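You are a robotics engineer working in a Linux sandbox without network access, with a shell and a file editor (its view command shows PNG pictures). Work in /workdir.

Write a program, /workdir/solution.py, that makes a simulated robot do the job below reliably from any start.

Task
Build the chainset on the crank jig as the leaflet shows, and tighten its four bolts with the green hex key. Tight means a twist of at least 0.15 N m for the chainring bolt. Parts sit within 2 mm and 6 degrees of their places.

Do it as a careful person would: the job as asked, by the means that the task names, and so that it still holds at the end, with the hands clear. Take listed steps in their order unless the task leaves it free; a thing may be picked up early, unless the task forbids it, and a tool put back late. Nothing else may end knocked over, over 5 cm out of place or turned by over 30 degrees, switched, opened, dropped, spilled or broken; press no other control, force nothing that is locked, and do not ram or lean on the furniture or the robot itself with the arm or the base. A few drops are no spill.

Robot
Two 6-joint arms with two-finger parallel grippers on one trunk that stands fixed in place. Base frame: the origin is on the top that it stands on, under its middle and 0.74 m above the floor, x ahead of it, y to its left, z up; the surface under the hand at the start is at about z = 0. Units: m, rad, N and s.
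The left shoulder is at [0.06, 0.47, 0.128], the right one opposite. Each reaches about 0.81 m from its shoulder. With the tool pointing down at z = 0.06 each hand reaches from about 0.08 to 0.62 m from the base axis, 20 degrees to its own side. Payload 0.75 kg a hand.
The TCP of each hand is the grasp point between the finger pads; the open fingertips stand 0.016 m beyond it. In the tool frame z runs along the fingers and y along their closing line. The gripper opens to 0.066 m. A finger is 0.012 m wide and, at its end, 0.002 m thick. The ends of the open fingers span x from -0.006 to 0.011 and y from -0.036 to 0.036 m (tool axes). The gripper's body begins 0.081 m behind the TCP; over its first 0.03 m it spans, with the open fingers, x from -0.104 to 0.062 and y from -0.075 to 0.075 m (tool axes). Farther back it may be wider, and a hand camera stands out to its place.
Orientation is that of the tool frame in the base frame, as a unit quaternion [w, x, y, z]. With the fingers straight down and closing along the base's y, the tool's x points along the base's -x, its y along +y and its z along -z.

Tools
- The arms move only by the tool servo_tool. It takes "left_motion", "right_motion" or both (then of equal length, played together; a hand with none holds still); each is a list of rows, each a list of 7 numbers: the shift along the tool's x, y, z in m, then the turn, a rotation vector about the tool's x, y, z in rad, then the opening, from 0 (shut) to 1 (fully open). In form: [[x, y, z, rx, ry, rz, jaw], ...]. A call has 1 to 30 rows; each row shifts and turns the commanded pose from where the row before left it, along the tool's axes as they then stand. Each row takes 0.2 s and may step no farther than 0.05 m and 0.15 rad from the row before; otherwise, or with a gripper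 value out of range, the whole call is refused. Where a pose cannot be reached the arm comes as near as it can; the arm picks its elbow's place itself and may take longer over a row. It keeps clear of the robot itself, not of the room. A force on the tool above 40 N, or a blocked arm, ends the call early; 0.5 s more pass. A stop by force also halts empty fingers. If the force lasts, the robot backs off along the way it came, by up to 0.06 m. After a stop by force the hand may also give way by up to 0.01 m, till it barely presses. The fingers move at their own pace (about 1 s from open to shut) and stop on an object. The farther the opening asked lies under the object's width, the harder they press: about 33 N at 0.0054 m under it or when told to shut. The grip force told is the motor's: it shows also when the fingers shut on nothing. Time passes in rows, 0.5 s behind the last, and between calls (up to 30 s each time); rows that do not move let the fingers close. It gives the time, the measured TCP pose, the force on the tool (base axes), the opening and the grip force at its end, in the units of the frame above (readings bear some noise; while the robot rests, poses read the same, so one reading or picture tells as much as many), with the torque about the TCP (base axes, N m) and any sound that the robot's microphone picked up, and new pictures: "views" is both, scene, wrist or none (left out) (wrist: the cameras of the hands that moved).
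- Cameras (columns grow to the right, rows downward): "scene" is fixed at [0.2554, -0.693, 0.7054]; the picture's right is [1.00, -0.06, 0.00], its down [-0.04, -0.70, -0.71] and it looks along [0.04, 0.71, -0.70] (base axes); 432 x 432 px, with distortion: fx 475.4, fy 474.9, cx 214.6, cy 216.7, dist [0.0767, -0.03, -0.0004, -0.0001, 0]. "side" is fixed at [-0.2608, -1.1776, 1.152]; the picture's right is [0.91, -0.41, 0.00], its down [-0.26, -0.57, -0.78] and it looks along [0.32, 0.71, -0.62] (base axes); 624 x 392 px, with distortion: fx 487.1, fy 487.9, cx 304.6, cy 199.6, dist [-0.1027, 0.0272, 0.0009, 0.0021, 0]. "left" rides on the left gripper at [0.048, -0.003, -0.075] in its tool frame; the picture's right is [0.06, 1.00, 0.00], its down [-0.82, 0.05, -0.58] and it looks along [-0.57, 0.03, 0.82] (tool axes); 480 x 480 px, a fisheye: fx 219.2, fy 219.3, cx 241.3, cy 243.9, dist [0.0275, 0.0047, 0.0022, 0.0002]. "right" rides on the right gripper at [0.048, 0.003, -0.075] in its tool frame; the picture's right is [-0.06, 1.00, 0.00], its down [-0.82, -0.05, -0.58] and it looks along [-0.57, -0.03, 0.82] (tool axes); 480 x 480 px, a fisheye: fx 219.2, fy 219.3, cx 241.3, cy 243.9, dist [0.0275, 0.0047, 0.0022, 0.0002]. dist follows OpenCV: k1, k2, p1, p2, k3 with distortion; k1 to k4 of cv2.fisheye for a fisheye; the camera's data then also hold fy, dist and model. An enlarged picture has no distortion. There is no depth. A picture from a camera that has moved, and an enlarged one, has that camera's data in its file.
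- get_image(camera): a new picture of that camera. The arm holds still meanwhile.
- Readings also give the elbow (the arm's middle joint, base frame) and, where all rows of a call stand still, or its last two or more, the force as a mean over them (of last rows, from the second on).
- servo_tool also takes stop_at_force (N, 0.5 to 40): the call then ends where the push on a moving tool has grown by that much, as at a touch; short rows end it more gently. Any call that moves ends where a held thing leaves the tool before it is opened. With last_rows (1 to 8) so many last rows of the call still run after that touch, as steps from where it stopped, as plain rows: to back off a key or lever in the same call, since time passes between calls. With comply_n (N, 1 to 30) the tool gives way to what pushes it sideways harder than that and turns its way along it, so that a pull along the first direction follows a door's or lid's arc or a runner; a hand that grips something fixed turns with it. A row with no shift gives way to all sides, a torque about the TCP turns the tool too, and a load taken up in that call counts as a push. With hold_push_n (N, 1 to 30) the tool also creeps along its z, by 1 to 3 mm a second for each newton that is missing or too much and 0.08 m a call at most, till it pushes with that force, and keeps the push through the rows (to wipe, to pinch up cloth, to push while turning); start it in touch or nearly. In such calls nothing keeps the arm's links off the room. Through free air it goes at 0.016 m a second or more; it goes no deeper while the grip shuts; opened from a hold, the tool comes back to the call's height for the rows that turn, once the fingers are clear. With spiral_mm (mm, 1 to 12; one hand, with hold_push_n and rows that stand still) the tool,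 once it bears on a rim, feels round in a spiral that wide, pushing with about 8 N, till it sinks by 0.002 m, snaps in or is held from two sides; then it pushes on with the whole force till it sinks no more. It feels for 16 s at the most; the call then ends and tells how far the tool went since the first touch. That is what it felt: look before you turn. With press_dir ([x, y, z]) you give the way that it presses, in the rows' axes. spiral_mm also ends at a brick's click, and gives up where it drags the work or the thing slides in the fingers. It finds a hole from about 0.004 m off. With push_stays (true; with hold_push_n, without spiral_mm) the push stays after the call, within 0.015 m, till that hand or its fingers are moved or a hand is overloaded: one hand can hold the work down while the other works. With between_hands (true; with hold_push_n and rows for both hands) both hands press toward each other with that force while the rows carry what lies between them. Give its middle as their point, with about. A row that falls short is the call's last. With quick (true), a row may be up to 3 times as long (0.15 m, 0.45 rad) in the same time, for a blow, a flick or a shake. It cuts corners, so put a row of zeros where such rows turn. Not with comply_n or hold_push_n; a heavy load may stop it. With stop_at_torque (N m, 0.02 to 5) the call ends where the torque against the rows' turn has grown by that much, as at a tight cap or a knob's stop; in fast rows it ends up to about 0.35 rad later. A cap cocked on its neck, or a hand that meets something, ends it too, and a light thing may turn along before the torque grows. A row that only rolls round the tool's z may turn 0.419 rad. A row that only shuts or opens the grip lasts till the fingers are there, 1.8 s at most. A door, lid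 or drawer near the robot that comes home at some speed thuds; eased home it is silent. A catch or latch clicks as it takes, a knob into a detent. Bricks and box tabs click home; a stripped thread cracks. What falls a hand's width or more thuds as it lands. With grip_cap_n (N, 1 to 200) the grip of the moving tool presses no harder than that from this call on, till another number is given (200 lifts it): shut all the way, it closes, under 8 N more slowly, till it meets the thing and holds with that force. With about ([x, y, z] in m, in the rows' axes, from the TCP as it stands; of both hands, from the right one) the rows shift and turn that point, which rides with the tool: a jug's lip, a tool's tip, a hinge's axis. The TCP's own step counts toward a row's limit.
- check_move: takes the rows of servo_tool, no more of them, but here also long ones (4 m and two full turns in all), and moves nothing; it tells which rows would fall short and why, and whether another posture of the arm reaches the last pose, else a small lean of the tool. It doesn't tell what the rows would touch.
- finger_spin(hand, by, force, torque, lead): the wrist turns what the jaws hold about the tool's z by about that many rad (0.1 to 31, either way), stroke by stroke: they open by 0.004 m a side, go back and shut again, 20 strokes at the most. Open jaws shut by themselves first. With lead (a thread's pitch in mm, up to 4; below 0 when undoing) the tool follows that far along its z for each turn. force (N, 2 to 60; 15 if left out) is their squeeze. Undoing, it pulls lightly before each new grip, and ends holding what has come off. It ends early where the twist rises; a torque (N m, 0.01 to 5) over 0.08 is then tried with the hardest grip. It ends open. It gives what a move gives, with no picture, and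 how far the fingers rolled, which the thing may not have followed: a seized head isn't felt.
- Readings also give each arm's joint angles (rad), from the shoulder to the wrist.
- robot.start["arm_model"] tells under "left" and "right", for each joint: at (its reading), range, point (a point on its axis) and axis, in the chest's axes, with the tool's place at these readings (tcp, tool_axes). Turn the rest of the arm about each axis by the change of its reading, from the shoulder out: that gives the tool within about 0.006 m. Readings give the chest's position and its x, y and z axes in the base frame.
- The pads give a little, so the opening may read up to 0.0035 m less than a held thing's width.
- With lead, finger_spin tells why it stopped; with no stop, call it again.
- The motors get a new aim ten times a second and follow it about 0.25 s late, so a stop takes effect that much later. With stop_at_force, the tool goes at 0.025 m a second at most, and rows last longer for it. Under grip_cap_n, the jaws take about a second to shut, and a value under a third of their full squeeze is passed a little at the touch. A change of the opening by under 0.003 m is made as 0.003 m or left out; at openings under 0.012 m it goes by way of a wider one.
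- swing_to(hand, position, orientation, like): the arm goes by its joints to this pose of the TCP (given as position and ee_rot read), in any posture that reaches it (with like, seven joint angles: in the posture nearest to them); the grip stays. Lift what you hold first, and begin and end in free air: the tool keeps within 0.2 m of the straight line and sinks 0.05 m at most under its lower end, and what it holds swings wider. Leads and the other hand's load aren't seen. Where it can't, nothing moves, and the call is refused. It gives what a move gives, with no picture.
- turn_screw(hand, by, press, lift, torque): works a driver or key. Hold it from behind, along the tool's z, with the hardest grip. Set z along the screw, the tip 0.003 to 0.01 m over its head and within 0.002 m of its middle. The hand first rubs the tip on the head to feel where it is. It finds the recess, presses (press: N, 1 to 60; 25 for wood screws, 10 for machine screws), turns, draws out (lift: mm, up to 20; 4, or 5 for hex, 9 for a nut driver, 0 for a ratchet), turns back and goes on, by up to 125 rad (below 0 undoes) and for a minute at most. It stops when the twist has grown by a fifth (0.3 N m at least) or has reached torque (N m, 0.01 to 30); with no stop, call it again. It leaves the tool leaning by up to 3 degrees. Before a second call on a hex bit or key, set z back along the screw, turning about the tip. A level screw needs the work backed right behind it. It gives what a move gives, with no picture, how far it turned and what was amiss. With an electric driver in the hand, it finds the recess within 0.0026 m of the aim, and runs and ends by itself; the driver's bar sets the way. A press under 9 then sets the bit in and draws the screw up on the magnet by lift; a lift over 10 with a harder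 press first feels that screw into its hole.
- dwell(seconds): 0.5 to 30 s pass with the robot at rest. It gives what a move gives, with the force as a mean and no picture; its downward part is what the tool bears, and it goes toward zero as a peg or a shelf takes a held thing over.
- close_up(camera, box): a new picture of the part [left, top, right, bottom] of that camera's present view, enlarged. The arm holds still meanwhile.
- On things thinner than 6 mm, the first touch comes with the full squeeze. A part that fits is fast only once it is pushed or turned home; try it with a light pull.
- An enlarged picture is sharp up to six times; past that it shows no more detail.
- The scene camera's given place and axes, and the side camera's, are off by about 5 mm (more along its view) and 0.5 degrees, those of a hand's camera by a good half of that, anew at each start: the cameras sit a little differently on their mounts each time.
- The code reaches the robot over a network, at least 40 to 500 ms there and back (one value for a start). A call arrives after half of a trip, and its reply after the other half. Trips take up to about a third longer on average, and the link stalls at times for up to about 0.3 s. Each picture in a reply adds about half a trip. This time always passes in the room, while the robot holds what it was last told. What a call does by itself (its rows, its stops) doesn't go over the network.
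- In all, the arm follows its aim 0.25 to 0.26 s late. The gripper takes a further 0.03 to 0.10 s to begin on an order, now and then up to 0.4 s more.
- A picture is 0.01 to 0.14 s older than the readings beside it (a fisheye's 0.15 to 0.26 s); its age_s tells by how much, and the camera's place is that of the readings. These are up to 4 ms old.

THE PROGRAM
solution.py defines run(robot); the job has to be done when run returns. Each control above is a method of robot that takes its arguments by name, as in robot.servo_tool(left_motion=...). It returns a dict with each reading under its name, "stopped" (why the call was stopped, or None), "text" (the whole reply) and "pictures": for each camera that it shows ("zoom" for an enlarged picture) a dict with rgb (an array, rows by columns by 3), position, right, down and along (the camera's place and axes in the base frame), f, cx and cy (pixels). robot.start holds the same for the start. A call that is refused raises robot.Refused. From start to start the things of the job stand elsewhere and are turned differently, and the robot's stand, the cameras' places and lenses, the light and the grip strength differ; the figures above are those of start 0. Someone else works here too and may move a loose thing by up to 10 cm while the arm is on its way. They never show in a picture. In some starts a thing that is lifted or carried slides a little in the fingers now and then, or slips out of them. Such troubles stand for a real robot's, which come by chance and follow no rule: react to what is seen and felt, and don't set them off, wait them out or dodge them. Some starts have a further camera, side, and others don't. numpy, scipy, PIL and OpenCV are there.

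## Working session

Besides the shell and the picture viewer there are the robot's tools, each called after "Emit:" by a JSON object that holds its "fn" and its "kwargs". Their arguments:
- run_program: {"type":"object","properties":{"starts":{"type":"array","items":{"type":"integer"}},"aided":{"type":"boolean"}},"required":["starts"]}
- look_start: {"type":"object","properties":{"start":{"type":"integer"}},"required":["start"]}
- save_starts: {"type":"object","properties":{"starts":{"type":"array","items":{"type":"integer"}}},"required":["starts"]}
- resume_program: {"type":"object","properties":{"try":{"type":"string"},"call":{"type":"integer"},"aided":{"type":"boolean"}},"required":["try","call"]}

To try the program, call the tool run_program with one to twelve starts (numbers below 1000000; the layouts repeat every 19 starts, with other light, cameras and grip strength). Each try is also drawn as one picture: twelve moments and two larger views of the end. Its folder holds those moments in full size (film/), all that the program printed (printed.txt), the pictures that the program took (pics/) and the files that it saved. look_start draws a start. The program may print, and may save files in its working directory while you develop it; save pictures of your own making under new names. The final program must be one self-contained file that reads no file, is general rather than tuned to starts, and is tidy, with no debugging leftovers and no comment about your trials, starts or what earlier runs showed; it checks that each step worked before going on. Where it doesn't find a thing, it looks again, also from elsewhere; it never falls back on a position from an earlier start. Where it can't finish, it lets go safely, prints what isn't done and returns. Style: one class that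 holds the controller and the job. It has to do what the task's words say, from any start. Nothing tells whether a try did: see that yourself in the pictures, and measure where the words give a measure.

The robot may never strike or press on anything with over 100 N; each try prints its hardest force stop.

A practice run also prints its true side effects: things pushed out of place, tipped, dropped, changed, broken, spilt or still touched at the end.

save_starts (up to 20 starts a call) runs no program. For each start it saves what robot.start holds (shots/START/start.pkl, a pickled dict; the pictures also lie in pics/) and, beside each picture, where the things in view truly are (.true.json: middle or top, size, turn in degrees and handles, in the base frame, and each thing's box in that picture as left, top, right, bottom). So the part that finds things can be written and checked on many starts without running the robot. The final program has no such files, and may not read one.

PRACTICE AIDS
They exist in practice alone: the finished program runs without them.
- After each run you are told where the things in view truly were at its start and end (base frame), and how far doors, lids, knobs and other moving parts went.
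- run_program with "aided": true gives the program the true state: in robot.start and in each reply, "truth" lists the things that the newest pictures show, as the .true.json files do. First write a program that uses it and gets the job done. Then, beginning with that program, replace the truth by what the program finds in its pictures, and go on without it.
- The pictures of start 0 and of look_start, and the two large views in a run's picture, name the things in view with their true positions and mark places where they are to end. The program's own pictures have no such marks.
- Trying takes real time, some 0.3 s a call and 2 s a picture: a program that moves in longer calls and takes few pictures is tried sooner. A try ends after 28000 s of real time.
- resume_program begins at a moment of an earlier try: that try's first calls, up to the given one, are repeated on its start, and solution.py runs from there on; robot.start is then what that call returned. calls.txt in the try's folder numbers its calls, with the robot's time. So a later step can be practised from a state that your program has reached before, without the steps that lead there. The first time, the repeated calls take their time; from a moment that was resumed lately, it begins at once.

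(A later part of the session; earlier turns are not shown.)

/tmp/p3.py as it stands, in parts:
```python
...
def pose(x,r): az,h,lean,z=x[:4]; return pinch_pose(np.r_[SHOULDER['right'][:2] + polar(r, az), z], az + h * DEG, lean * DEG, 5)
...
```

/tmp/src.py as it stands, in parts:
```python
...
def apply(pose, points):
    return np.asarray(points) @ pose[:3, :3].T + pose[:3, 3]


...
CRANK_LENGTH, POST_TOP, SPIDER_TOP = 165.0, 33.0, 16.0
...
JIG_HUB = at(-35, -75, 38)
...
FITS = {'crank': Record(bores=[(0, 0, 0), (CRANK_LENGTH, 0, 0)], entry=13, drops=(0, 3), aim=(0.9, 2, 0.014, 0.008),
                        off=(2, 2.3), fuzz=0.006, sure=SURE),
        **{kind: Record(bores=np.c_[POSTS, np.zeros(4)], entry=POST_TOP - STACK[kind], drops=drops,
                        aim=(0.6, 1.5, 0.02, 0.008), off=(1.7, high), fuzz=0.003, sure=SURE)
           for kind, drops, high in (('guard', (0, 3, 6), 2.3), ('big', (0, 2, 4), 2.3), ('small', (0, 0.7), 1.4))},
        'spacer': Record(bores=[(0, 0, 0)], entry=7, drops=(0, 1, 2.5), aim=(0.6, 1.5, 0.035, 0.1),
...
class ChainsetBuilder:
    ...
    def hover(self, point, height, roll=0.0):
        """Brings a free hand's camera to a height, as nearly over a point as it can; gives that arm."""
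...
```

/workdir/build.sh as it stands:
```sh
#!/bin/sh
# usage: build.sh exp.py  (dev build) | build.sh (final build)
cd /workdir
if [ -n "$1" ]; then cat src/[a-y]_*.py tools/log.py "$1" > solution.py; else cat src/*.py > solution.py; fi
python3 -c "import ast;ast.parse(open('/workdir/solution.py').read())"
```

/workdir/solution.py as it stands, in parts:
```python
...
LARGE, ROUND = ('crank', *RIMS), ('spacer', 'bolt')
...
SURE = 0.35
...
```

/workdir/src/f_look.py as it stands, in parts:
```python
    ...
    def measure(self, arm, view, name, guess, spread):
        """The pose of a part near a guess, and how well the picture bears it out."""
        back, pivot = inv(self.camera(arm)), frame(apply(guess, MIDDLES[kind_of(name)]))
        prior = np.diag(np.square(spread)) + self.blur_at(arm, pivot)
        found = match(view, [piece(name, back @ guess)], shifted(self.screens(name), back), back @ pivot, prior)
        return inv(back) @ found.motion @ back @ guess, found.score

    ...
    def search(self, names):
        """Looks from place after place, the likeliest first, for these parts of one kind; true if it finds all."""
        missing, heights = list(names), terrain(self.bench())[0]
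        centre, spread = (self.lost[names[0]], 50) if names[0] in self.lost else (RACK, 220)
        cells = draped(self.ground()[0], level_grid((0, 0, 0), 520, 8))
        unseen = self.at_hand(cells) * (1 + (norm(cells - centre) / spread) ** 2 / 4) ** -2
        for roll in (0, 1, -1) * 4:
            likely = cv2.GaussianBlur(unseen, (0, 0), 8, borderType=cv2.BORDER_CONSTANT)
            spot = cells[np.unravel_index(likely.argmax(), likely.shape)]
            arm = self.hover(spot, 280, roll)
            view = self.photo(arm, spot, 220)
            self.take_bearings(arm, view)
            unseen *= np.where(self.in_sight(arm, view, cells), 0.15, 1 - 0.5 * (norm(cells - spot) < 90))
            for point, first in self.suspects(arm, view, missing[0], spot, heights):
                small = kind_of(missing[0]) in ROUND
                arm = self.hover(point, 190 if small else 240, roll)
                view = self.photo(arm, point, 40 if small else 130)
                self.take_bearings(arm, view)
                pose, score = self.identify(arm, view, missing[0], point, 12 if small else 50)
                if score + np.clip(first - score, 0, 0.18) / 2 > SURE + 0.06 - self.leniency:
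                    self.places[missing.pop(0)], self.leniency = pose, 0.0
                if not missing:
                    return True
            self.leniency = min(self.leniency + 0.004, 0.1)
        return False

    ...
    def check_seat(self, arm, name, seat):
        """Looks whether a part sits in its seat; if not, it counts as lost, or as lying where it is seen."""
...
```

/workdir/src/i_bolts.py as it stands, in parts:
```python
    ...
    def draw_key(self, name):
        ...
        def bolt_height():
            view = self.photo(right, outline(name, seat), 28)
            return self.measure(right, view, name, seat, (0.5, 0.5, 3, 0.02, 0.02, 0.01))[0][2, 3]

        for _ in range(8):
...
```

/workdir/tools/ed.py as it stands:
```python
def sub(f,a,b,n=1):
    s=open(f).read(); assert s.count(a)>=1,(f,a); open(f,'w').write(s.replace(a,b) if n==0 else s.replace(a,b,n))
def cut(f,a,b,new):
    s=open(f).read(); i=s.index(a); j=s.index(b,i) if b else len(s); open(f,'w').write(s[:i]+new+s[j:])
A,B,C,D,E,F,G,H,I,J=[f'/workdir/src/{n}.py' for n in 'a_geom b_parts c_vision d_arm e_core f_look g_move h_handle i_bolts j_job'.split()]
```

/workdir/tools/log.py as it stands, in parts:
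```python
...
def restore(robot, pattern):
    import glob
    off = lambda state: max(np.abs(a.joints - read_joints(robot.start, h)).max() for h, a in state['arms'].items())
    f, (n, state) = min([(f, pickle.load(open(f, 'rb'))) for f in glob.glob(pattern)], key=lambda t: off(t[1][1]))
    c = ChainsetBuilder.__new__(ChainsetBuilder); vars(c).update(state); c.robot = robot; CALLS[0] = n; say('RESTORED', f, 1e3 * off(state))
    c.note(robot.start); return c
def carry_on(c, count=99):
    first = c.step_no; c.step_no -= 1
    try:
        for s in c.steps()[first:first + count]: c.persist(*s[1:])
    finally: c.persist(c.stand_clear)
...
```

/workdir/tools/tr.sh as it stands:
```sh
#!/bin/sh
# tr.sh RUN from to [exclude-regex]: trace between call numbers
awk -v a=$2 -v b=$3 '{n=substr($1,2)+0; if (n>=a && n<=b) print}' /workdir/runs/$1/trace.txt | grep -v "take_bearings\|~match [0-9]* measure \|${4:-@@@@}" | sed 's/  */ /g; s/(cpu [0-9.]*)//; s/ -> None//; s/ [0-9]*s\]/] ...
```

```bash
cd /workdir; tools/tr.sh 037_start80 735 862 | grep -v "~match" | grep -v "twist -0.0" | cut -c1-160 | sed 's/(0.50 0.50 3 0.02 0.02 0.01)//' | tail -62
```

```text
[750] twist 0.30 torque 0.02 roll -1.04 <-8.2 -45.7 180.3 y-84 t179.9>
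[751] twist 0.30 torque 0.06 roll -0.74 <-7.5 -46.0 180.4 y-102 t179.8>
[752] twist 0.30 torque 0.03 roll -0.44 <-7.0 -45.1 179.4 y-119 t179.5>
[753] twist 0.30 torque -0.01 roll -0.14 <-6.0 -46.2 179.9 y-136 t179.7>
[754] twist 0.30 torque 0.02 roll 0.15 <-5.5 -47.4 180.1 y-153 t179.8>
[755] twist 0.30 torque 0.00 roll 0.46 <-5.1 -48.5 180.1 y-170 t179.8>
[756] twist 0.30 torque 0.02 roll 0.75 <-5.1 -49.4 179.9 y172 t179.8>
[757] twist 0.30 torque 0.04 roll 1.05 <-5.0 -49.3 179.5 y155 t179.8>
[758] twist 0.30 torque 0.02 roll 1.35 <-5.4 -50.9 179.7 y138 t179.7>
[759] twist 0.30 torque 0.00 roll 1.65 <-6.1 -50.6 179.2 y121 t179.8>
[760] twist 0.30 torque 0.04 roll 1.95 <-7.0 -51.0 179.0 y104 t179.7>
[761] twist 0.30 torque 0.01 roll 2.26 <-7.8 -51.3 179.4 y86 t179.8>
[762] twist 0.30 torque -0.01 roll 2.55 <-8.5 -51.7 179.5 y69 t179.7>
[763] twist 0.30 torque 0.06 roll 2.86 <-9.4 -51.7 180.0 y52 t179.9>
[770] twist 0.06 torque 0.03 roll 2.65 <-9.0 -51.2 179.4 y64 t179.7>
[771] measure right pic771 bolt0 <-8.1 -48.1 63.0 y-130 t0.0>  -> (<-7.7 -48.0 62.3 y-130 t0.9> 0.61) 
[773] measure right pic773 bolt0 <-8.1 -48.1 63.0 y-130 t0.0>  -> (<-7.7 -48.1 62.6 y-130 t0.7> 0.54) 
[774] =tighten False
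[774] >tighten bolt0
[775] travel left <-4.9 -48.3 210.6 y178 t180.0> 
[775] stand_by right True [152.51 -68.17 123.03]
[776] measure right pic776 bolt0 <-8.1 -48.1 63.0 y-130 t0.0> (0.10 0.10 3 0.01 0.01 0.01) -> (<-8.0 -48.3 62.1 y-130 t0.4> 0.55) 
[776] check_height right bolt0 -> (-0.10 0.86) 
[779] grip right key [ 3.08 0.35 104.68 -126. -125.73 2.7 ]
[779] check_load left <-8.1 -48.1 80.1 y0 t0.0> -> <-19.5 -54.6 106.9 y88 t2.8> 
[782] grip right key [ 2.07 0.03 104.41 -126.24 -125.89 1.88]
[782] check_load left <-8.1 -48.1 80.1 y0 t0.0> -> <-16.4 -54.1 103.5 y174 t2.1> 
[785] grip right key [ 2.03 -0.07 104.5 -126.39 -126.22 2.2 ]
[785] check_load left <-8.1 -48.1 80.1 y0 t0.0> -> <-10.6 -48.8 97.2 y-106 t2.1> 
[788] grip right key [ 2.01 -0.09 104.61 -126.38 -126.32 2.23]
[788] check_load left <-8.1 -48.1 80.1 y0 t0.0> -> <-6.4 -46.4 88.8 y-106 t2.3> 
[788] >thread left <-8.1 -48.1 80.1 y-106 t1.9> 1.50 0.60
[793] settle left False 5 [ 0.27 -0.24 3.14]
[795] sink left 2 [1.23 0.53 3.34] F (1.50 -2.80 3.40)
[798] grip right key [ 1.99 -0.14 104.72 -126.4 -126.39 2.27]
[798] check_load left <-8.1 -48.1 80.1 y-106 t1.9> True -> <-8.5 -48.2 75.8 y-106 t2.5> 
[798] =thread True
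[799] sink left 1 [-0.59 -0.52 1.54] F (4.90 -6.50 11.70)
[800] twist 0.30 torque 0.16 roll -1.95 <-10.3 -48.1 179.5 y-32 t179.8>
[801] twist 0.10 torque 0.26 roll -1.86 <-10.2 -47.5 179.3 y-38 t179.8>
[802] twist 0.10 torque 0.31 roll -1.76 <-9.8 -47.1 179.3 y-43 t179.9>
[803] twist 0.10 torque 0.43 roll -1.66 <-9.8 -47.0 179.2 y-49 t179.9>
[804] twist 0.10 torque 0.49 roll -1.57 <-9.6 -47.2 179.3 y-54 t179.9>
[805] twist -0.14 torque -0.11 roll -1.66 <-9.6 -46.3 178.7 y-49 t179.8>
[806] twist 0.06 torque 0.12 roll -1.62 <-9.5 -46.2 178.7 y-51 t179.8>
[807] measure right pic807 bolt0 <-8.1 -48.1 62.1 y-130 t0.0>  -> (<-8.3 -48.9 52.5 y-130 t0.4> 0.15) 
[809] measure right pic809 bolt0 <-8.1 -48.1 62.1 y-130 t0.0>  -> (<-7.4 -47.8 61.6 y-130 t1.1> 0.54) 
[813] twist 0.06 torque 0.00 roll -1.65 <-10.3 -47.6 179.4 y-50 t179.5>
[814] measure right pic814 bolt0 <-8.1 -48.1 62.1 y-130 t0.0>  -> (<-7.3 -47.8 61.7 y-130 t1.1> 0.57) 
[816] measure right pic816 bolt0 <-8.1 -48.1 62.1 y-130 t0.0>  -> (<-7.3 -47.8 61.7 y-130 t1.0> 0.58) 
[824] twist 0.06 torque 0.00 roll -1.84 <-11.8 -49.3 184.7 y-39 t178.6>
[825] measure right pic825 bolt0 <-8.1 -48.1 62.1 y-130 t0.0>  -> (<-7.3 -47.8 61.6 y-130 t0.9> 0.52) 
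[827] measure right pic827 bolt0 <-8.1 -48.1 62.1 y-130 t0.0>  -> (<-7.4 -47.9 61.6 y-130 t1.1> 0.57) 
[835] twist 0.06 torque 0.01 roll -2.02 <-12.6 -50.0 183.7 y-28 t178.2>
[836] measure right pic836 bolt0 <-8.1 -48.1 62.1 y-130 t0.0>  -> (<-7.5 -47.8 61.6 y-130 t1.1> 0.49) 
[838] measure right pic838 bolt0 <-8.1 -48.1 62.1 y-130 t0.0>  -> (<-7.5 -47.8 61.6 y-130 t1.2> 0.55) 
[846] twist 0.06 torque 0.03 roll -2.21 <-13.5 -50.3 184.1 y-17 t178.1>
[847] measure right pic847 bolt0 <-8.1 -48.1 62.1 y-130 t0.0>  -> (<-7.6 -47.9 61.6 y-130 t1.1> 0.55) 
[849] measure right pic849 bolt0 <-8.1 -48.1 62.1 y-130 t0.0>  -> (<-7.7 -47.9 61.6 y-130 t1.1> 0.57) 
[857] twist 0.06 torque 0.02 roll -2.41 <-13.2 -50.2 182.9 y-6 t177.9>
[858] measure right pic858 bolt0 <-8.1 -48.1 62.1 y-130 t0.0>  -> (<-7.5 -48.0 61.7 y-130 t1.3> 0.61) 
[860] measure right pic860 bolt0 <-8.1 -48.1 62.1 y-130 t0.0>  -> (<-7.5 -47.9 61.7 y-130 t1.1> 0.66) 
```

```bash
cd /workdir; cat > /tmp/e.py <<'EOF'
exec(open('/workdir/tools/ed.py').read())
sub(I,"""            return self.measure(right, view, name, seat, (0.5, 0.5, 3, 0.02, 0.02, 0.01))[0][2, 3]
""","""            pose, score = self.measure(right, view, name, seat, (0.5, 0.5, 3, 0.02, 0.02, 0.01))
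            return pose[2, 3] if score > FITS['bolt'].sure else max(pose[2, 3], seat[2, 3])
""")
EOF
python3 /tmp/e.py; cat > exp.py <<'EOF'
def body(robot):
    c = restore(robot, '/workdir/runs/037_start86/ck_1135.pkl')
    for along in (50, CRANK_LENGTH, 0):
        c.seated.discard('crank')
        arm = c.hover(apply(JIG_HUB, (along, 0, 6)), 230)
        print(along, arm.side, c.check_seat(arm, 'crank', JIG_HUB))
    carry_on(c)
EOF
./build.sh exp.py; tools/tr.sh 037_start77 596 615 | grep -v "~match" | cut -c1-200;  tools/tr.sh 037_start80 100 122 | grep -v "~match\|measure" | cut -c1-200
```

```text
[596] jaw left 22 -> 22.40 F 0.20
[597] twist -5.50 torque 0.00 roll -2.79 <-61.6 -47.7 90.6 y4 t179.8>
[598] measure left pic598 bolt1 <-61.9 -48.1 66.4 y-40 t0.0> (0.10 0.10 3 0.01 0.01 0.01) -> (<-61.6 -48.0 65.4 y-40 t0.7> 0.53) 
[598] check_height left bolt1 -> (3.17 1.04) 
[601] settle left False 3 [1.83 0.42 3.07]
[602] jaw left 10 -> 12.60 F 6.50
[603] sink left 1 [1.75 0.42 2. ] F (-1.90 1.60 2.60)
[604] HALT servo_tool stopped in row 9 (left hand): the held thing left the tool; the commanded pose is now the measured one play<twist<start_bolt<persist<persist<build
[604] MISHAP the left arm did not finish a move in twist
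[604] >recover
[606] jaw left 16.50 -> 16.40 F 0.10
[608] >start_bolt bolt1
[610] travel left <-61.9 -48.1 114.9 y5 t180.0> 
[611] measure left pic611 bolt1 <-61.9 -48.1 65.4 y-40 t0.0> (0.10 0.10 3 0.01 0.01 0.01) -> (<-61.7 -47.9 65.4 y-40 t1.1> 0.49) 
[611] check_height left bolt1 -> (3.16 0.01) 
[613] measure left pic613 bolt1 <-61.9 -48.1 65.4 y-40 t0.0> (0.10 0.10 3 0.01 0.01 0.01) -> (<-61.7 -47.8 65.4 y-40 t0.9> 0.53) 
[613] check_height left bolt1 -> (3.17 -0.01) 
[100] travel left <-410.0 -14.3 220.3 y-85 t179.8> 
[101] travel right <199.1 13.3 79.0 y-20 t180.0> 
[107] settle right True 2 [-0.92 1.14 9.06]
[108] sink right 1 [ 0.65 -0.6 1.09] F (-1.50 -1.80 0.70)
[109] jaw right 0 -> 14.30 F 33.30
[111] grip right big [ 2.37 -66.47 13.24 -176.98 30.95 -0.39]
[111] check_load right <225.0 74.3 47.6 y-0 t0.6> -> <224.8 74.0 47.9 y-0 t0.2> 
[111] >fit_on right ((<-35.0 -75.0 61.0 y0 t0.0> 0))
[111] >approach right ((<-35.0 -75.0 61.0 y0 t0.0> 0)) (0 2 4) 24.00
[112] MISHAP the right arm did not finish a move in travel
[112] >recover
[115] jaw right 13 -> 13.00 F 0.00
[116] >search (big)
[117] travel right <193.9 97.9 199.9 y-52 t174.3> 
[117] hover [216. 64. 12.] 280 0 -> right 
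[118] identify right pic118 big [216. 64. 12.] 150 -> (<227.3 70.8 24.8 y90 t0.5> 0.30) 
[119] travel right <279.3 21.5 199.9 y-108 t174.3> 
[119] hover [264. -16. 12.] 280 1 -> right 
[120] identify right pic120 big [264. -16. 12.] 150 -> (<227.5 71.2 21.7 y90 t1.4> 0.37) 
[121] travel right <245.2 107.5 159.9 y-111 t174.3> 
[121] hover [227.44 71.17 23.23] 240 1 -> right 
[122] identify right pic122 big [227.44 71.17 23.23] 50 -> (<227.3 70.8 24.1 y0 t1.2> 0.36) 
```

Emit:
{"fn": "resume_program", "kwargs": {"try": "037_start86", "call": 1135, "aided": true}}

```text
start 86: the program ran to its end; ended at 2252 s after 15 calls; force stops 0; side effects: none; picture: runs/038_start86/film.png
truly, at the start (base frame, m): crank arm middle [0.401, 0.036, 0.037], turned -93.0 degrees; chain guard middle [0.385, 0.298, 0.028], turned -93.0 degrees; big chainring middle [0.364, -0.192, 0.026], turned -93.0 degrees; small chainring middle [0.217, 0.267, 0.026], turned -93.0 degrees; chainring spacer middle [0.228, -0.154, 0.023], turned -93.0 degrees; chainring spacer middle [0.227, -0.19, 0.023], turned -93.0 degrees; chainring spacer middle [0.225, -0.226, 0.023], turned -93.0 degrees; chainring spacer middle [0.223, -0.262, 0.023], turned -93.0 degrees; chainring bolt middle [0.115, -0.337, 0.007], turned 72.0 degrees; chainring bolt middle [0.043, -0.32, 0.006], turned -129.0 degrees; chainring bolt middle [0.297, -0.085, 0.018], turned 103.0 degrees; chainring bolt middle [0.298, -0.048, 0.018], turned 131.0 degrees; hex key middle [0.272, -0.307, 0.064], turned -3.0 degrees; crank jig middle [0.224, 0.001, 0.032], turned -93.0 degrees; chainset board middle [0.301, 0.037, 0.024], turned -93.0 degrees; chainset leaflet middle [0.58, -0.017, 0.133],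 turned -94.0 degrees
truly, at the end (base frame, m): crank arm middle [0.225, 0.004, 0.055], turned -93.0 degrees; chain guard middle [0.229, 0.075, 0.057], turned -93.0 degrees; big chainring middle [0.229, 0.075, 0.062], turned -93.0 degrees; small chainring middle [0.229, 0.076, 0.07], turned -93.0 degrees; chainring spacer middle [0.257, 0.101, 0.066], turned 171.0 degrees; chainring spacer middle [0.203, 0.104, 0.066], turned 168.0 degrees; chainring spacer middle [0.254, 0.047, 0.066], turned -178.0 degrees; chainring spacer middle [0.201, 0.05, 0.066], turned -162.0 degrees; chainring bolt middle [0.2, 0.05, 0.071], turned 114.0 degrees; chainring bolt middle [0.257, 0.101, 0.071], turned 155.0 degrees; chainring bolt middle [0.254, 0.047, 0.071], turned -56.0 degrees; chainring bolt middle [0.204, 0.104, 0.071], turned 160.0 degrees; hex key middle [0.271, -0.308, 0.064], turned -13.0 degrees; scrap tray middle [0.352, -0.677, 0.013], turned -93.0 degrees; chainset board middle [0.301, 0.037, 0.024], turned -93.0 degrees; rusty bearing middle [0.331, -0.781, 0.024], turned 87.0 degrees
50 left True
165.0 right True
0 left True
real 41 cpu 8 mishaps 0
```

```bash
cd /workdir; grep "measure" runs/038_start86/trace.txt | grep -v "~match" | cut -c1-170; tools/tr.sh 037_start80 116 175 | grep "identify\|=search\|MISHAP\|check_seat" | cut -c1-200; grep -h "identify.* \(big\|guard\|small\|crank\|key\) " runs/0[23]*/trace.txt | sed 's/.*identify [a-z]* pic[0-9]* //; s/(cpu.*//' | head -70
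```

```text
[1138 2210s]  measure left pic1138 crank <-35.0 -75.0 38.0 y0 t0.0> (0.60 0.60 2 0.02 0.02 0.01) -> (<-35.1 -74.6 38.6 y-0 t1.7> 0.46) (cpu 0.1)
[1141 2221s]  measure right pic1141 crank <-35.0 -75.0 38.0 y0 t0.0> (0.60 0.60 2 0.02 0.02 0.01) -> (<-34.9 -74.8 38.1 y0 t0.5> 0.55) (cpu 0.1)
[1144 2231s]  measure left pic1144 crank <-35.0 -75.0 38.0 y0 t0.0> (0.60 0.60 2 0.02 0.02 0.01) -> (<-34.9 -74.7 36.2 y-0 t0.3> 0.47) (cpu 0.1)
[1146 2235s]  measure left pic1146 crank <-35.0 -75.0 38.0 y0 t0.0> (0.60 0.60 2 0.02 0.02 0.01) -> (<-34.8 -74.4 40.6 y-0 t2.7> 0.43) (cpu 0.1)
[1149 2246s]  measure right pic1149 crank <-35.0 -75.0 38.0 y0 t0.0> (0.60 0.60 2 0.02 0.02 0.01) -> (<-34.8 -74.8 38.2 y0 t0.6> 0.55) (cpu 0.1)
[118] identify right pic118 big [216. 64. 12.] 150 -> (<227.3 70.8 24.8 y90 t0.5> 0.30) 
[120] identify right pic120 big [264. -16. 12.] 150 -> (<227.5 71.2 21.7 y90 t1.4> 0.37) 
[122] identify right pic122 big [227.44 71.17 23.23] 50 -> (<227.3 70.8 24.1 y0 t1.2> 0.36) 
[125] identify right pic125 big [ 144. -120. 25.5] 150 -> (<226.8 70.7 25.0 y1 t0.6> 0.54) 
[127] identify right pic127 big [226.78 70.66 26.49] 50 -> (<226.8 70.7 25.3 y90 t0.7> 0.38) 
[129] identify right pic129 big [200. 128. 12.] 150 -> (<226.6 71.2 27.7 y91 t1.6> 0.37) 
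[131] identify right pic131 big [226.58 71.17 29.18] 50 -> (<227.1 71.0 24.6 y90 t0.8> 0.37) 
[133] identify right pic133 big [392. 24. 0.] 150 -> (<227.3 70.8 24.3 y0 t1.0> 0.47) 
[135] identify right pic135 big [227.33 70.78 25.76] 50 -> (<227.2 70.9 24.4 y0 t1.0> 0.36) 
[137] identify right pic137 big [ 304. -136. 23.8] 150 -> (<227.0 70.6 24.2 y0 t0.8> 0.39) 
[139] identify right pic139 big [227. 70.62 25.68] 50 -> (<226.9 70.5 25.5 y91 t0.3> 0.38) 
[141] identify right pic141 big [232. 152. 12.] 150 -> (<226.9 71.1 25.8 y1 t0.4> 0.36) 
[143] identify right pic143 big [226.93 71.13 27.28] 50 -> (<227.1 71.0 24.6 y90 t0.7> 0.37) 
[147] identify left pic147 big [-64. -24. 12.] 150 -> (<-36.3 -72.5 64.4 y-1 t1.1> 0.25) 
[151] identify right pic151 big [296. 152. 12.] 150 -> (<227.1 70.8 24.8 y90 t0.3> 0.33) 
[154] identify right pic154 big [104. 160. 0.] 150 -> (<227.1 70.7 25.0 y90 t0.4> 0.30) 
[156] identify right pic156 big [416. 48. 0.] 150 -> (<227.7 70.9 24.4 y1 t0.7> 0.49) 
[158] identify right pic158 big [227.69 70.87 25.89] 50 -> (<227.2 70.9 24.3 y90 t1.1> 0.37) 
[161] identify right pic161 big [112. 160. 0.] 150 -> (<224.7 72.0 28.4 y0 t0.7> 0.27) 
[161] =search False
[167] identify right pic167 big [216. 64. 12.] 150 -> (<227.0 70.9 24.3 y90 t0.9> 0.32) 
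[169] identify right pic169 big [272. -16. 12.] 150 -> (<227.4 71.0 22.3 y1 t0.5> 0.38) 
[171] identify right pic171 big [227.43 71.03 23.76] 50 -> (<227.2 70.8 24.5 y0 t1.0> 0.36) 
[174] identify right pic174 big [ 152. -120. 25.5] 150 -> (<226.7 70.3 25.4 y1 t0.6> 0.53) 
crank [-8. 40. 12.] 150 -> (<-77.3 92.5 19.3 y1 t4.7> 0.47) 
crank [-27.38  94.1   25.78] 50 -> (<-77.5 93.1 21.7 y1 t0.7> 0.50) 
big [216.  72.  12.] 150 -> (<230.0 75.9 24.9 y0 t1.1> 0.41) 
big [229.97  75.9   26.42] 50 -> (<230.0 75.8 24.8 y90 t0.6> 0.49) 
big [152.  72.  12.] 150 -> (<203.6 82.2 25.2 y-10 t0.8> 0.45) 
big [203.57  82.23  26.66] 50 -> (<203.8 82.2 24.8 y80 t0.6> 0.44) 
crank [-24.  64.  12.] 150 -> (<-71.4 100.2 18.6 y-0 t0.8> 0.52) 
crank [-21.48  99.81  25.22] 50 -> (<-71.3 99.4 20.3 y-0 t0.9> 0.53) 
crank [ 8.  8. 12.] 150 -> (<-45.0 13.6 17.9 y-0 t5.4> 0.42) 
crank [ 5.22 12.89 21.17] 50 -> (<-45.7 11.8 11.5 y-0 t1.1> 0.58) 
guard [-200.   48.   12.] 150 -> (<-245.6 60.8 24.1 y2 t0.6> 0.48) 
guard [-245.65   60.82   25.63] 50 -> (<-245.6 60.8 24.1 y92 t0.4> 0.48) 
crank [ 16.  -48.   25.5] 150 -> (<-35.9 -32.1 31.3 y-2 t3.5> 0.41) 
crank [ 14.13 -33.98  36.82] 50 -> (<-36.8 -32.6 25.5 y-2 t0.4> 0.47) 
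big [144.  56.  12.] 150 -> (<155.4 45.6 20.3 y11 t6.1> 0.23) 
big [120.  -64.   25.5] 150 -> (<155.0 46.0 16.1 y11 t4.2> 0.27) 
big [200. 112.  12.] 150 -> (<154.8 46.1 18.3 y11 t7.4> 0.29) 
big [ -16. -104.   61.] 150 -> (<-35.2 -76.5 64.9 y0 t2.4> 0.26) 
big [ 224. -216.    0.] 150 -> (<168.1 -119.3 72.9 y-5 t9.4> 0.17) 
big [104. 160.   0.] 150 -> (<154.4 45.8 20.5 y11 t6.4> 0.40) 
big [154.3   45.73  21.95] 50 -> (<154.8 45.6 20.2 y11 t6.1> 0.50) 
key [160.  80.  27.] 150 -> (<66.4 -13.2 58.8 y180 t89.1> 0.71) 
key [  6.38 -12.9   59.8 ] 50 -> (<49.2 -22.4 91.7 y179 t98.3> 0.42) 
key [ -8. -24.  12.] 150 -> (<29.6 -117.4 28.7 y178 t90.1> 0.51) 
key [ -30.39 -114.88   28.6 ] 50 -> (<43.2 -49.9 91.6 y-180 t92.3> 0.34) 
key [-112.    0.   12.] 150 -> (<-70.5 196.1 -1.7 y-171 t76.5> 0.56) 
key [-128.08  186.9    12.33] 50 -> (<-77.1 193.6 -0.9 y-176 t89.7> 0.48) 
key [-136.  128.   12.] 150 -> (<-174.2 257.6 75.9 y-81 t100.2> 0.46) 
key [-164.64  199.28   65.27] 50 -> (<-192.2 162.8 20.9 y178 t81.6> 0.57) 
key [-248.  120.   12.] 150 -> (<-87.2 -98.5 37.5 y93 t85.0> 0.54) 
key [-90.58 -38.85  42.72] 50 -> (<-75.3 -31.4 36.6 y-92 t77.6> 0.37) 
key [-256.  120.   12.] 150 -> (<-254.2 10.4 18.7 y-180 t74.8> 0.43) 
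key [-312.15   10.03   34.4 ] 50 -> (<-360.4 20.7 60.0 y89 t87.7> 0.53) 
key [-64. -16.  12.] 150 -> (<-75.1 -3.6 23.3 y-153 t91.8> 0.66) 
key [-128.44  -30.94   21.44] 50 -> (<-75.1 -3.2 16.6 y-153 t84.9> 0.65) 
key [-128.  -32.   12.] 150 -> (<-75.2 -3.4 17.6 y-153 t83.7> 0.62) 
key [-128.37  -30.45   24.2 ] 50 -> (<-75.1 -3.1 16.3 y-153 t84.8> 0.65) 
key [-128.  -32.   12.] 150 -> (<-75.3 -3.2 17.4 y-153 t84.0> 0.61) 
key [-128.41  -30.38   23.73] 50 -> (<-75.1 -3.1 16.5 y-153 t85.2> 0.65) 
key [-128.  -32.   12.] 150 -> (<-75.3 -3.4 16.8 y-153 t83.7> 0.63) 
key [-128.43  -30.43   23.42] 50 -> (<-75.0 -3.0 16.1 y-153 t83.6> 0.65) 
guard [-112.    0.   12.] 150 -> (<-115.0 3.9 41.7 y3 t22.0> 0.50) 
guard [-115.38    4.26   43.13] 50 -> (<-115.2 4.0 42.5 y3 t22.3> 0.53) 
small [-160.  -80.   12.] 150 -> (<-172.9 -82.8 21.7 y3 t6.3> 0.56) 
small [-172.79  -82.75   23.21] 50 -> (<-172.8 -83.0 21.6 y3 t6.7> 0.62) 
guard [-64.  -32.   25.5] 150 -> (<-70.6 -27.1 45.0 y88 t24.9> 0.53) 
guard [-71.05 -26.69  46.32] 50 -> (<-70.8 -27.2 45.3 y4 t24.8> 0.54) 
big [96. 32. 12.] 150 -> (<94.8 39.3 22.7 y-0 t4.0> 0.36) 
big [94.8  39.38 24.24] 50 -> (<94.5 39.3 23.3 y90 t3.5> 0.41) 
big [ 16. -24.  57.] 150 -> (<24.9 -4.1 42.9 y92 t26.5> 0.31) 
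big [  8.  -48.   25.5] 150 -> (<24.9 -3.7 44.3 y-4 t26.3> 0.39) 
big [25.32 -3.2  45.66] 50 -> (<25.2 -3.7 45.1 y92 t26.9> 0.40) 
big [-120.  -64.   12.] 150 -> (<-226.7 -96.8 20.1 y1 t4.4> 0.23) 
big [  24. -128.   57.] 150 -> (<-32.4 -77.2 62.9 y-0 t3.1> 0.27) 
big [-144. -176.    0.] 150 -> (<-40.5 -80.6 64.8 y90 t2.0> 0.24) 
big [ 16. 152.  12.] 150 -> (<25.5 -3.7 45.3 y-4 t27.1> 0.57) 
big [25.92 -3.19 46.6 ] 50 -> (<25.3 -3.8 45.4 y-4 t26.8> 0.46) 
small [-112.  -72.   57.] 150 -> (<-143.5 -85.5 47.2 y90 t24.6> 0.47) 
small [-144.14  -85.61   48.58] 50 -> (<-143.5 -85.8 47.0 y-1 t24.0> 0.53) 
small [-64.  -72.   25.5] 150 -> (<-70.5 -70.7 68.4 y0 t6.2> 0.48) 
small [-70.64 -70.68  69.9 ] 50 -> (<-69.8 -70.4 69.1 y-0 t6.1> 0.55) 
key [264.  48.  27.] 150 -> (None 0.00) 
key [312. -64.  12.] 150 -> (None 0.00) 
key [ 152. -128.   12.] 150 -> (None 0.00) 
key [248. 120.  12.] 150 -> (None 0.00) 
key [ 80. 128.  12.] 150 -> (None 0.00) 
key [ 304. -224.    0.] 150 -> (None 0.00) 
key [-96.  64.  12.] 150 -> (None 0.00) 
key [264. 152.  12.] 150 -> (<431.3 205.4 14.3 y176 t96.4> 0.64) 
key [371.83 209.44   7.54] 50 -> (<427.4 207.9 0.7 y176 t79.1> 0.69) 
```

```bash
cd /workdir; cat > /tmp/e.py <<'EOF'
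exec(open('/workdir/tools/ed.py').read())
sub(F,"""> SURE + 0.06 - self.leniency:""","""> SURE + 0.06 * (missing[0] not in LARGE) - self.leniency:""")
EOF
python3 /tmp/e.py; ./build.sh; awk 'length>120' solution.py; sed -n 163,187p src/f_look.py
```

```text
                if score + np.clip(first - score, 0, 0.18) / 2 > SURE + 0.06 * (missing[0] not in LARGE) - self.leniency:
    def search(self, names):
        """Looks from place after place, the likeliest first, for these parts of one kind; true if it finds all."""
        missing, heights = list(names), terrain(self.bench())[0]
        centre, spread = (self.lost[names[0]], 50) if names[0] in self.lost else (RACK, 220)
        cells = draped(self.ground()[0], level_grid((0, 0, 0), 520, 8))
        unseen = self.at_hand(cells) * (1 + (norm(cells - centre) / spread) ** 2 / 4) ** -2
        for roll in (0, 1, -1) * 4:
            likely = cv2.GaussianBlur(unseen, (0, 0), 8, borderType=cv2.BORDER_CONSTANT)
            spot = cells[np.unravel_index(likely.argmax(), likely.shape)]
            arm = self.hover(spot, 280, roll)
            view = self.photo(arm, spot, 220)
            self.take_bearings(arm, view)
            unseen *= np.where(self.in_sight(arm, view, cells), 0.15, 1 - 0.5 * (norm(cells - spot) < 90))
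            for point, first in self.suspects(arm, view, missing[0], spot, heights):
                small = kind_of(missing[0]) in ROUND
                arm = self.hover(point, 190 if small else 240, roll)
                view = self.photo(arm, point, 40 if small else 130)
                self.take_bearings(arm, view)
                pose, score = self.identify(arm, view, missing[0], point, 12 if small else 50)
                if score + np.clip(first - score, 0, 0.18) / 2 > SURE + 0.06 * (missing[0] not in LARGE) - self.leniency:
                    self.places[missing.pop(0)], self.leniency = pose, 0.0
                if not missing:
                    return True
            self.leniency = min(self.leniency + 0.004, 0.1)
        return False
```

```bash
cd /workdir; cat > /tmp/e.py <<'EOF'
exec(open('/workdir/tools/ed.py').read())
sub(F,"""                if score + np.clip(first - score, 0, 0.18) / 2 > SURE + 0.06 * (missing[0] not in LARGE) - self.leniency:
""","""                score += np.clip(first - score, 0, 0.18) / 2
                if score > SURE + 0.06 * (missing[0] not in LARGE) - self.leniency:
""")
EOF
python3 /tmp/e.py; ./build.sh; awk 'length>120' solution.py; export OMP_NUM_THREADS=1; timeout 500 python3 tools/dry.py 3 | tail -5; cp solution.py keep/solution_v2.py; tail -5 solution.py
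```

```text
    [219 570s] WARN right {'fing': -1.81} steer<steer<settle<pinch<pinch<take<advance
    [220 572s] WARN right {'fing': -3.65} steer<steer<sink<pinch<pinch<take<advance
    [301 810s] WARN right {'fing': -25.43} steer<steer<slide<pinch<pinch<take<fetch_key
    [302 812s] WARN right {'fing': -28.68} steer<steer<slide<pinch<pinch<take<fetch_key
    warns 7
            print(f'Gave up, as {trouble}. Not done:', ', '.join(step[0] for step in to_do) or 'parking the hands')


def run(robot):
    ChainsetBuilder(robot).build()
```

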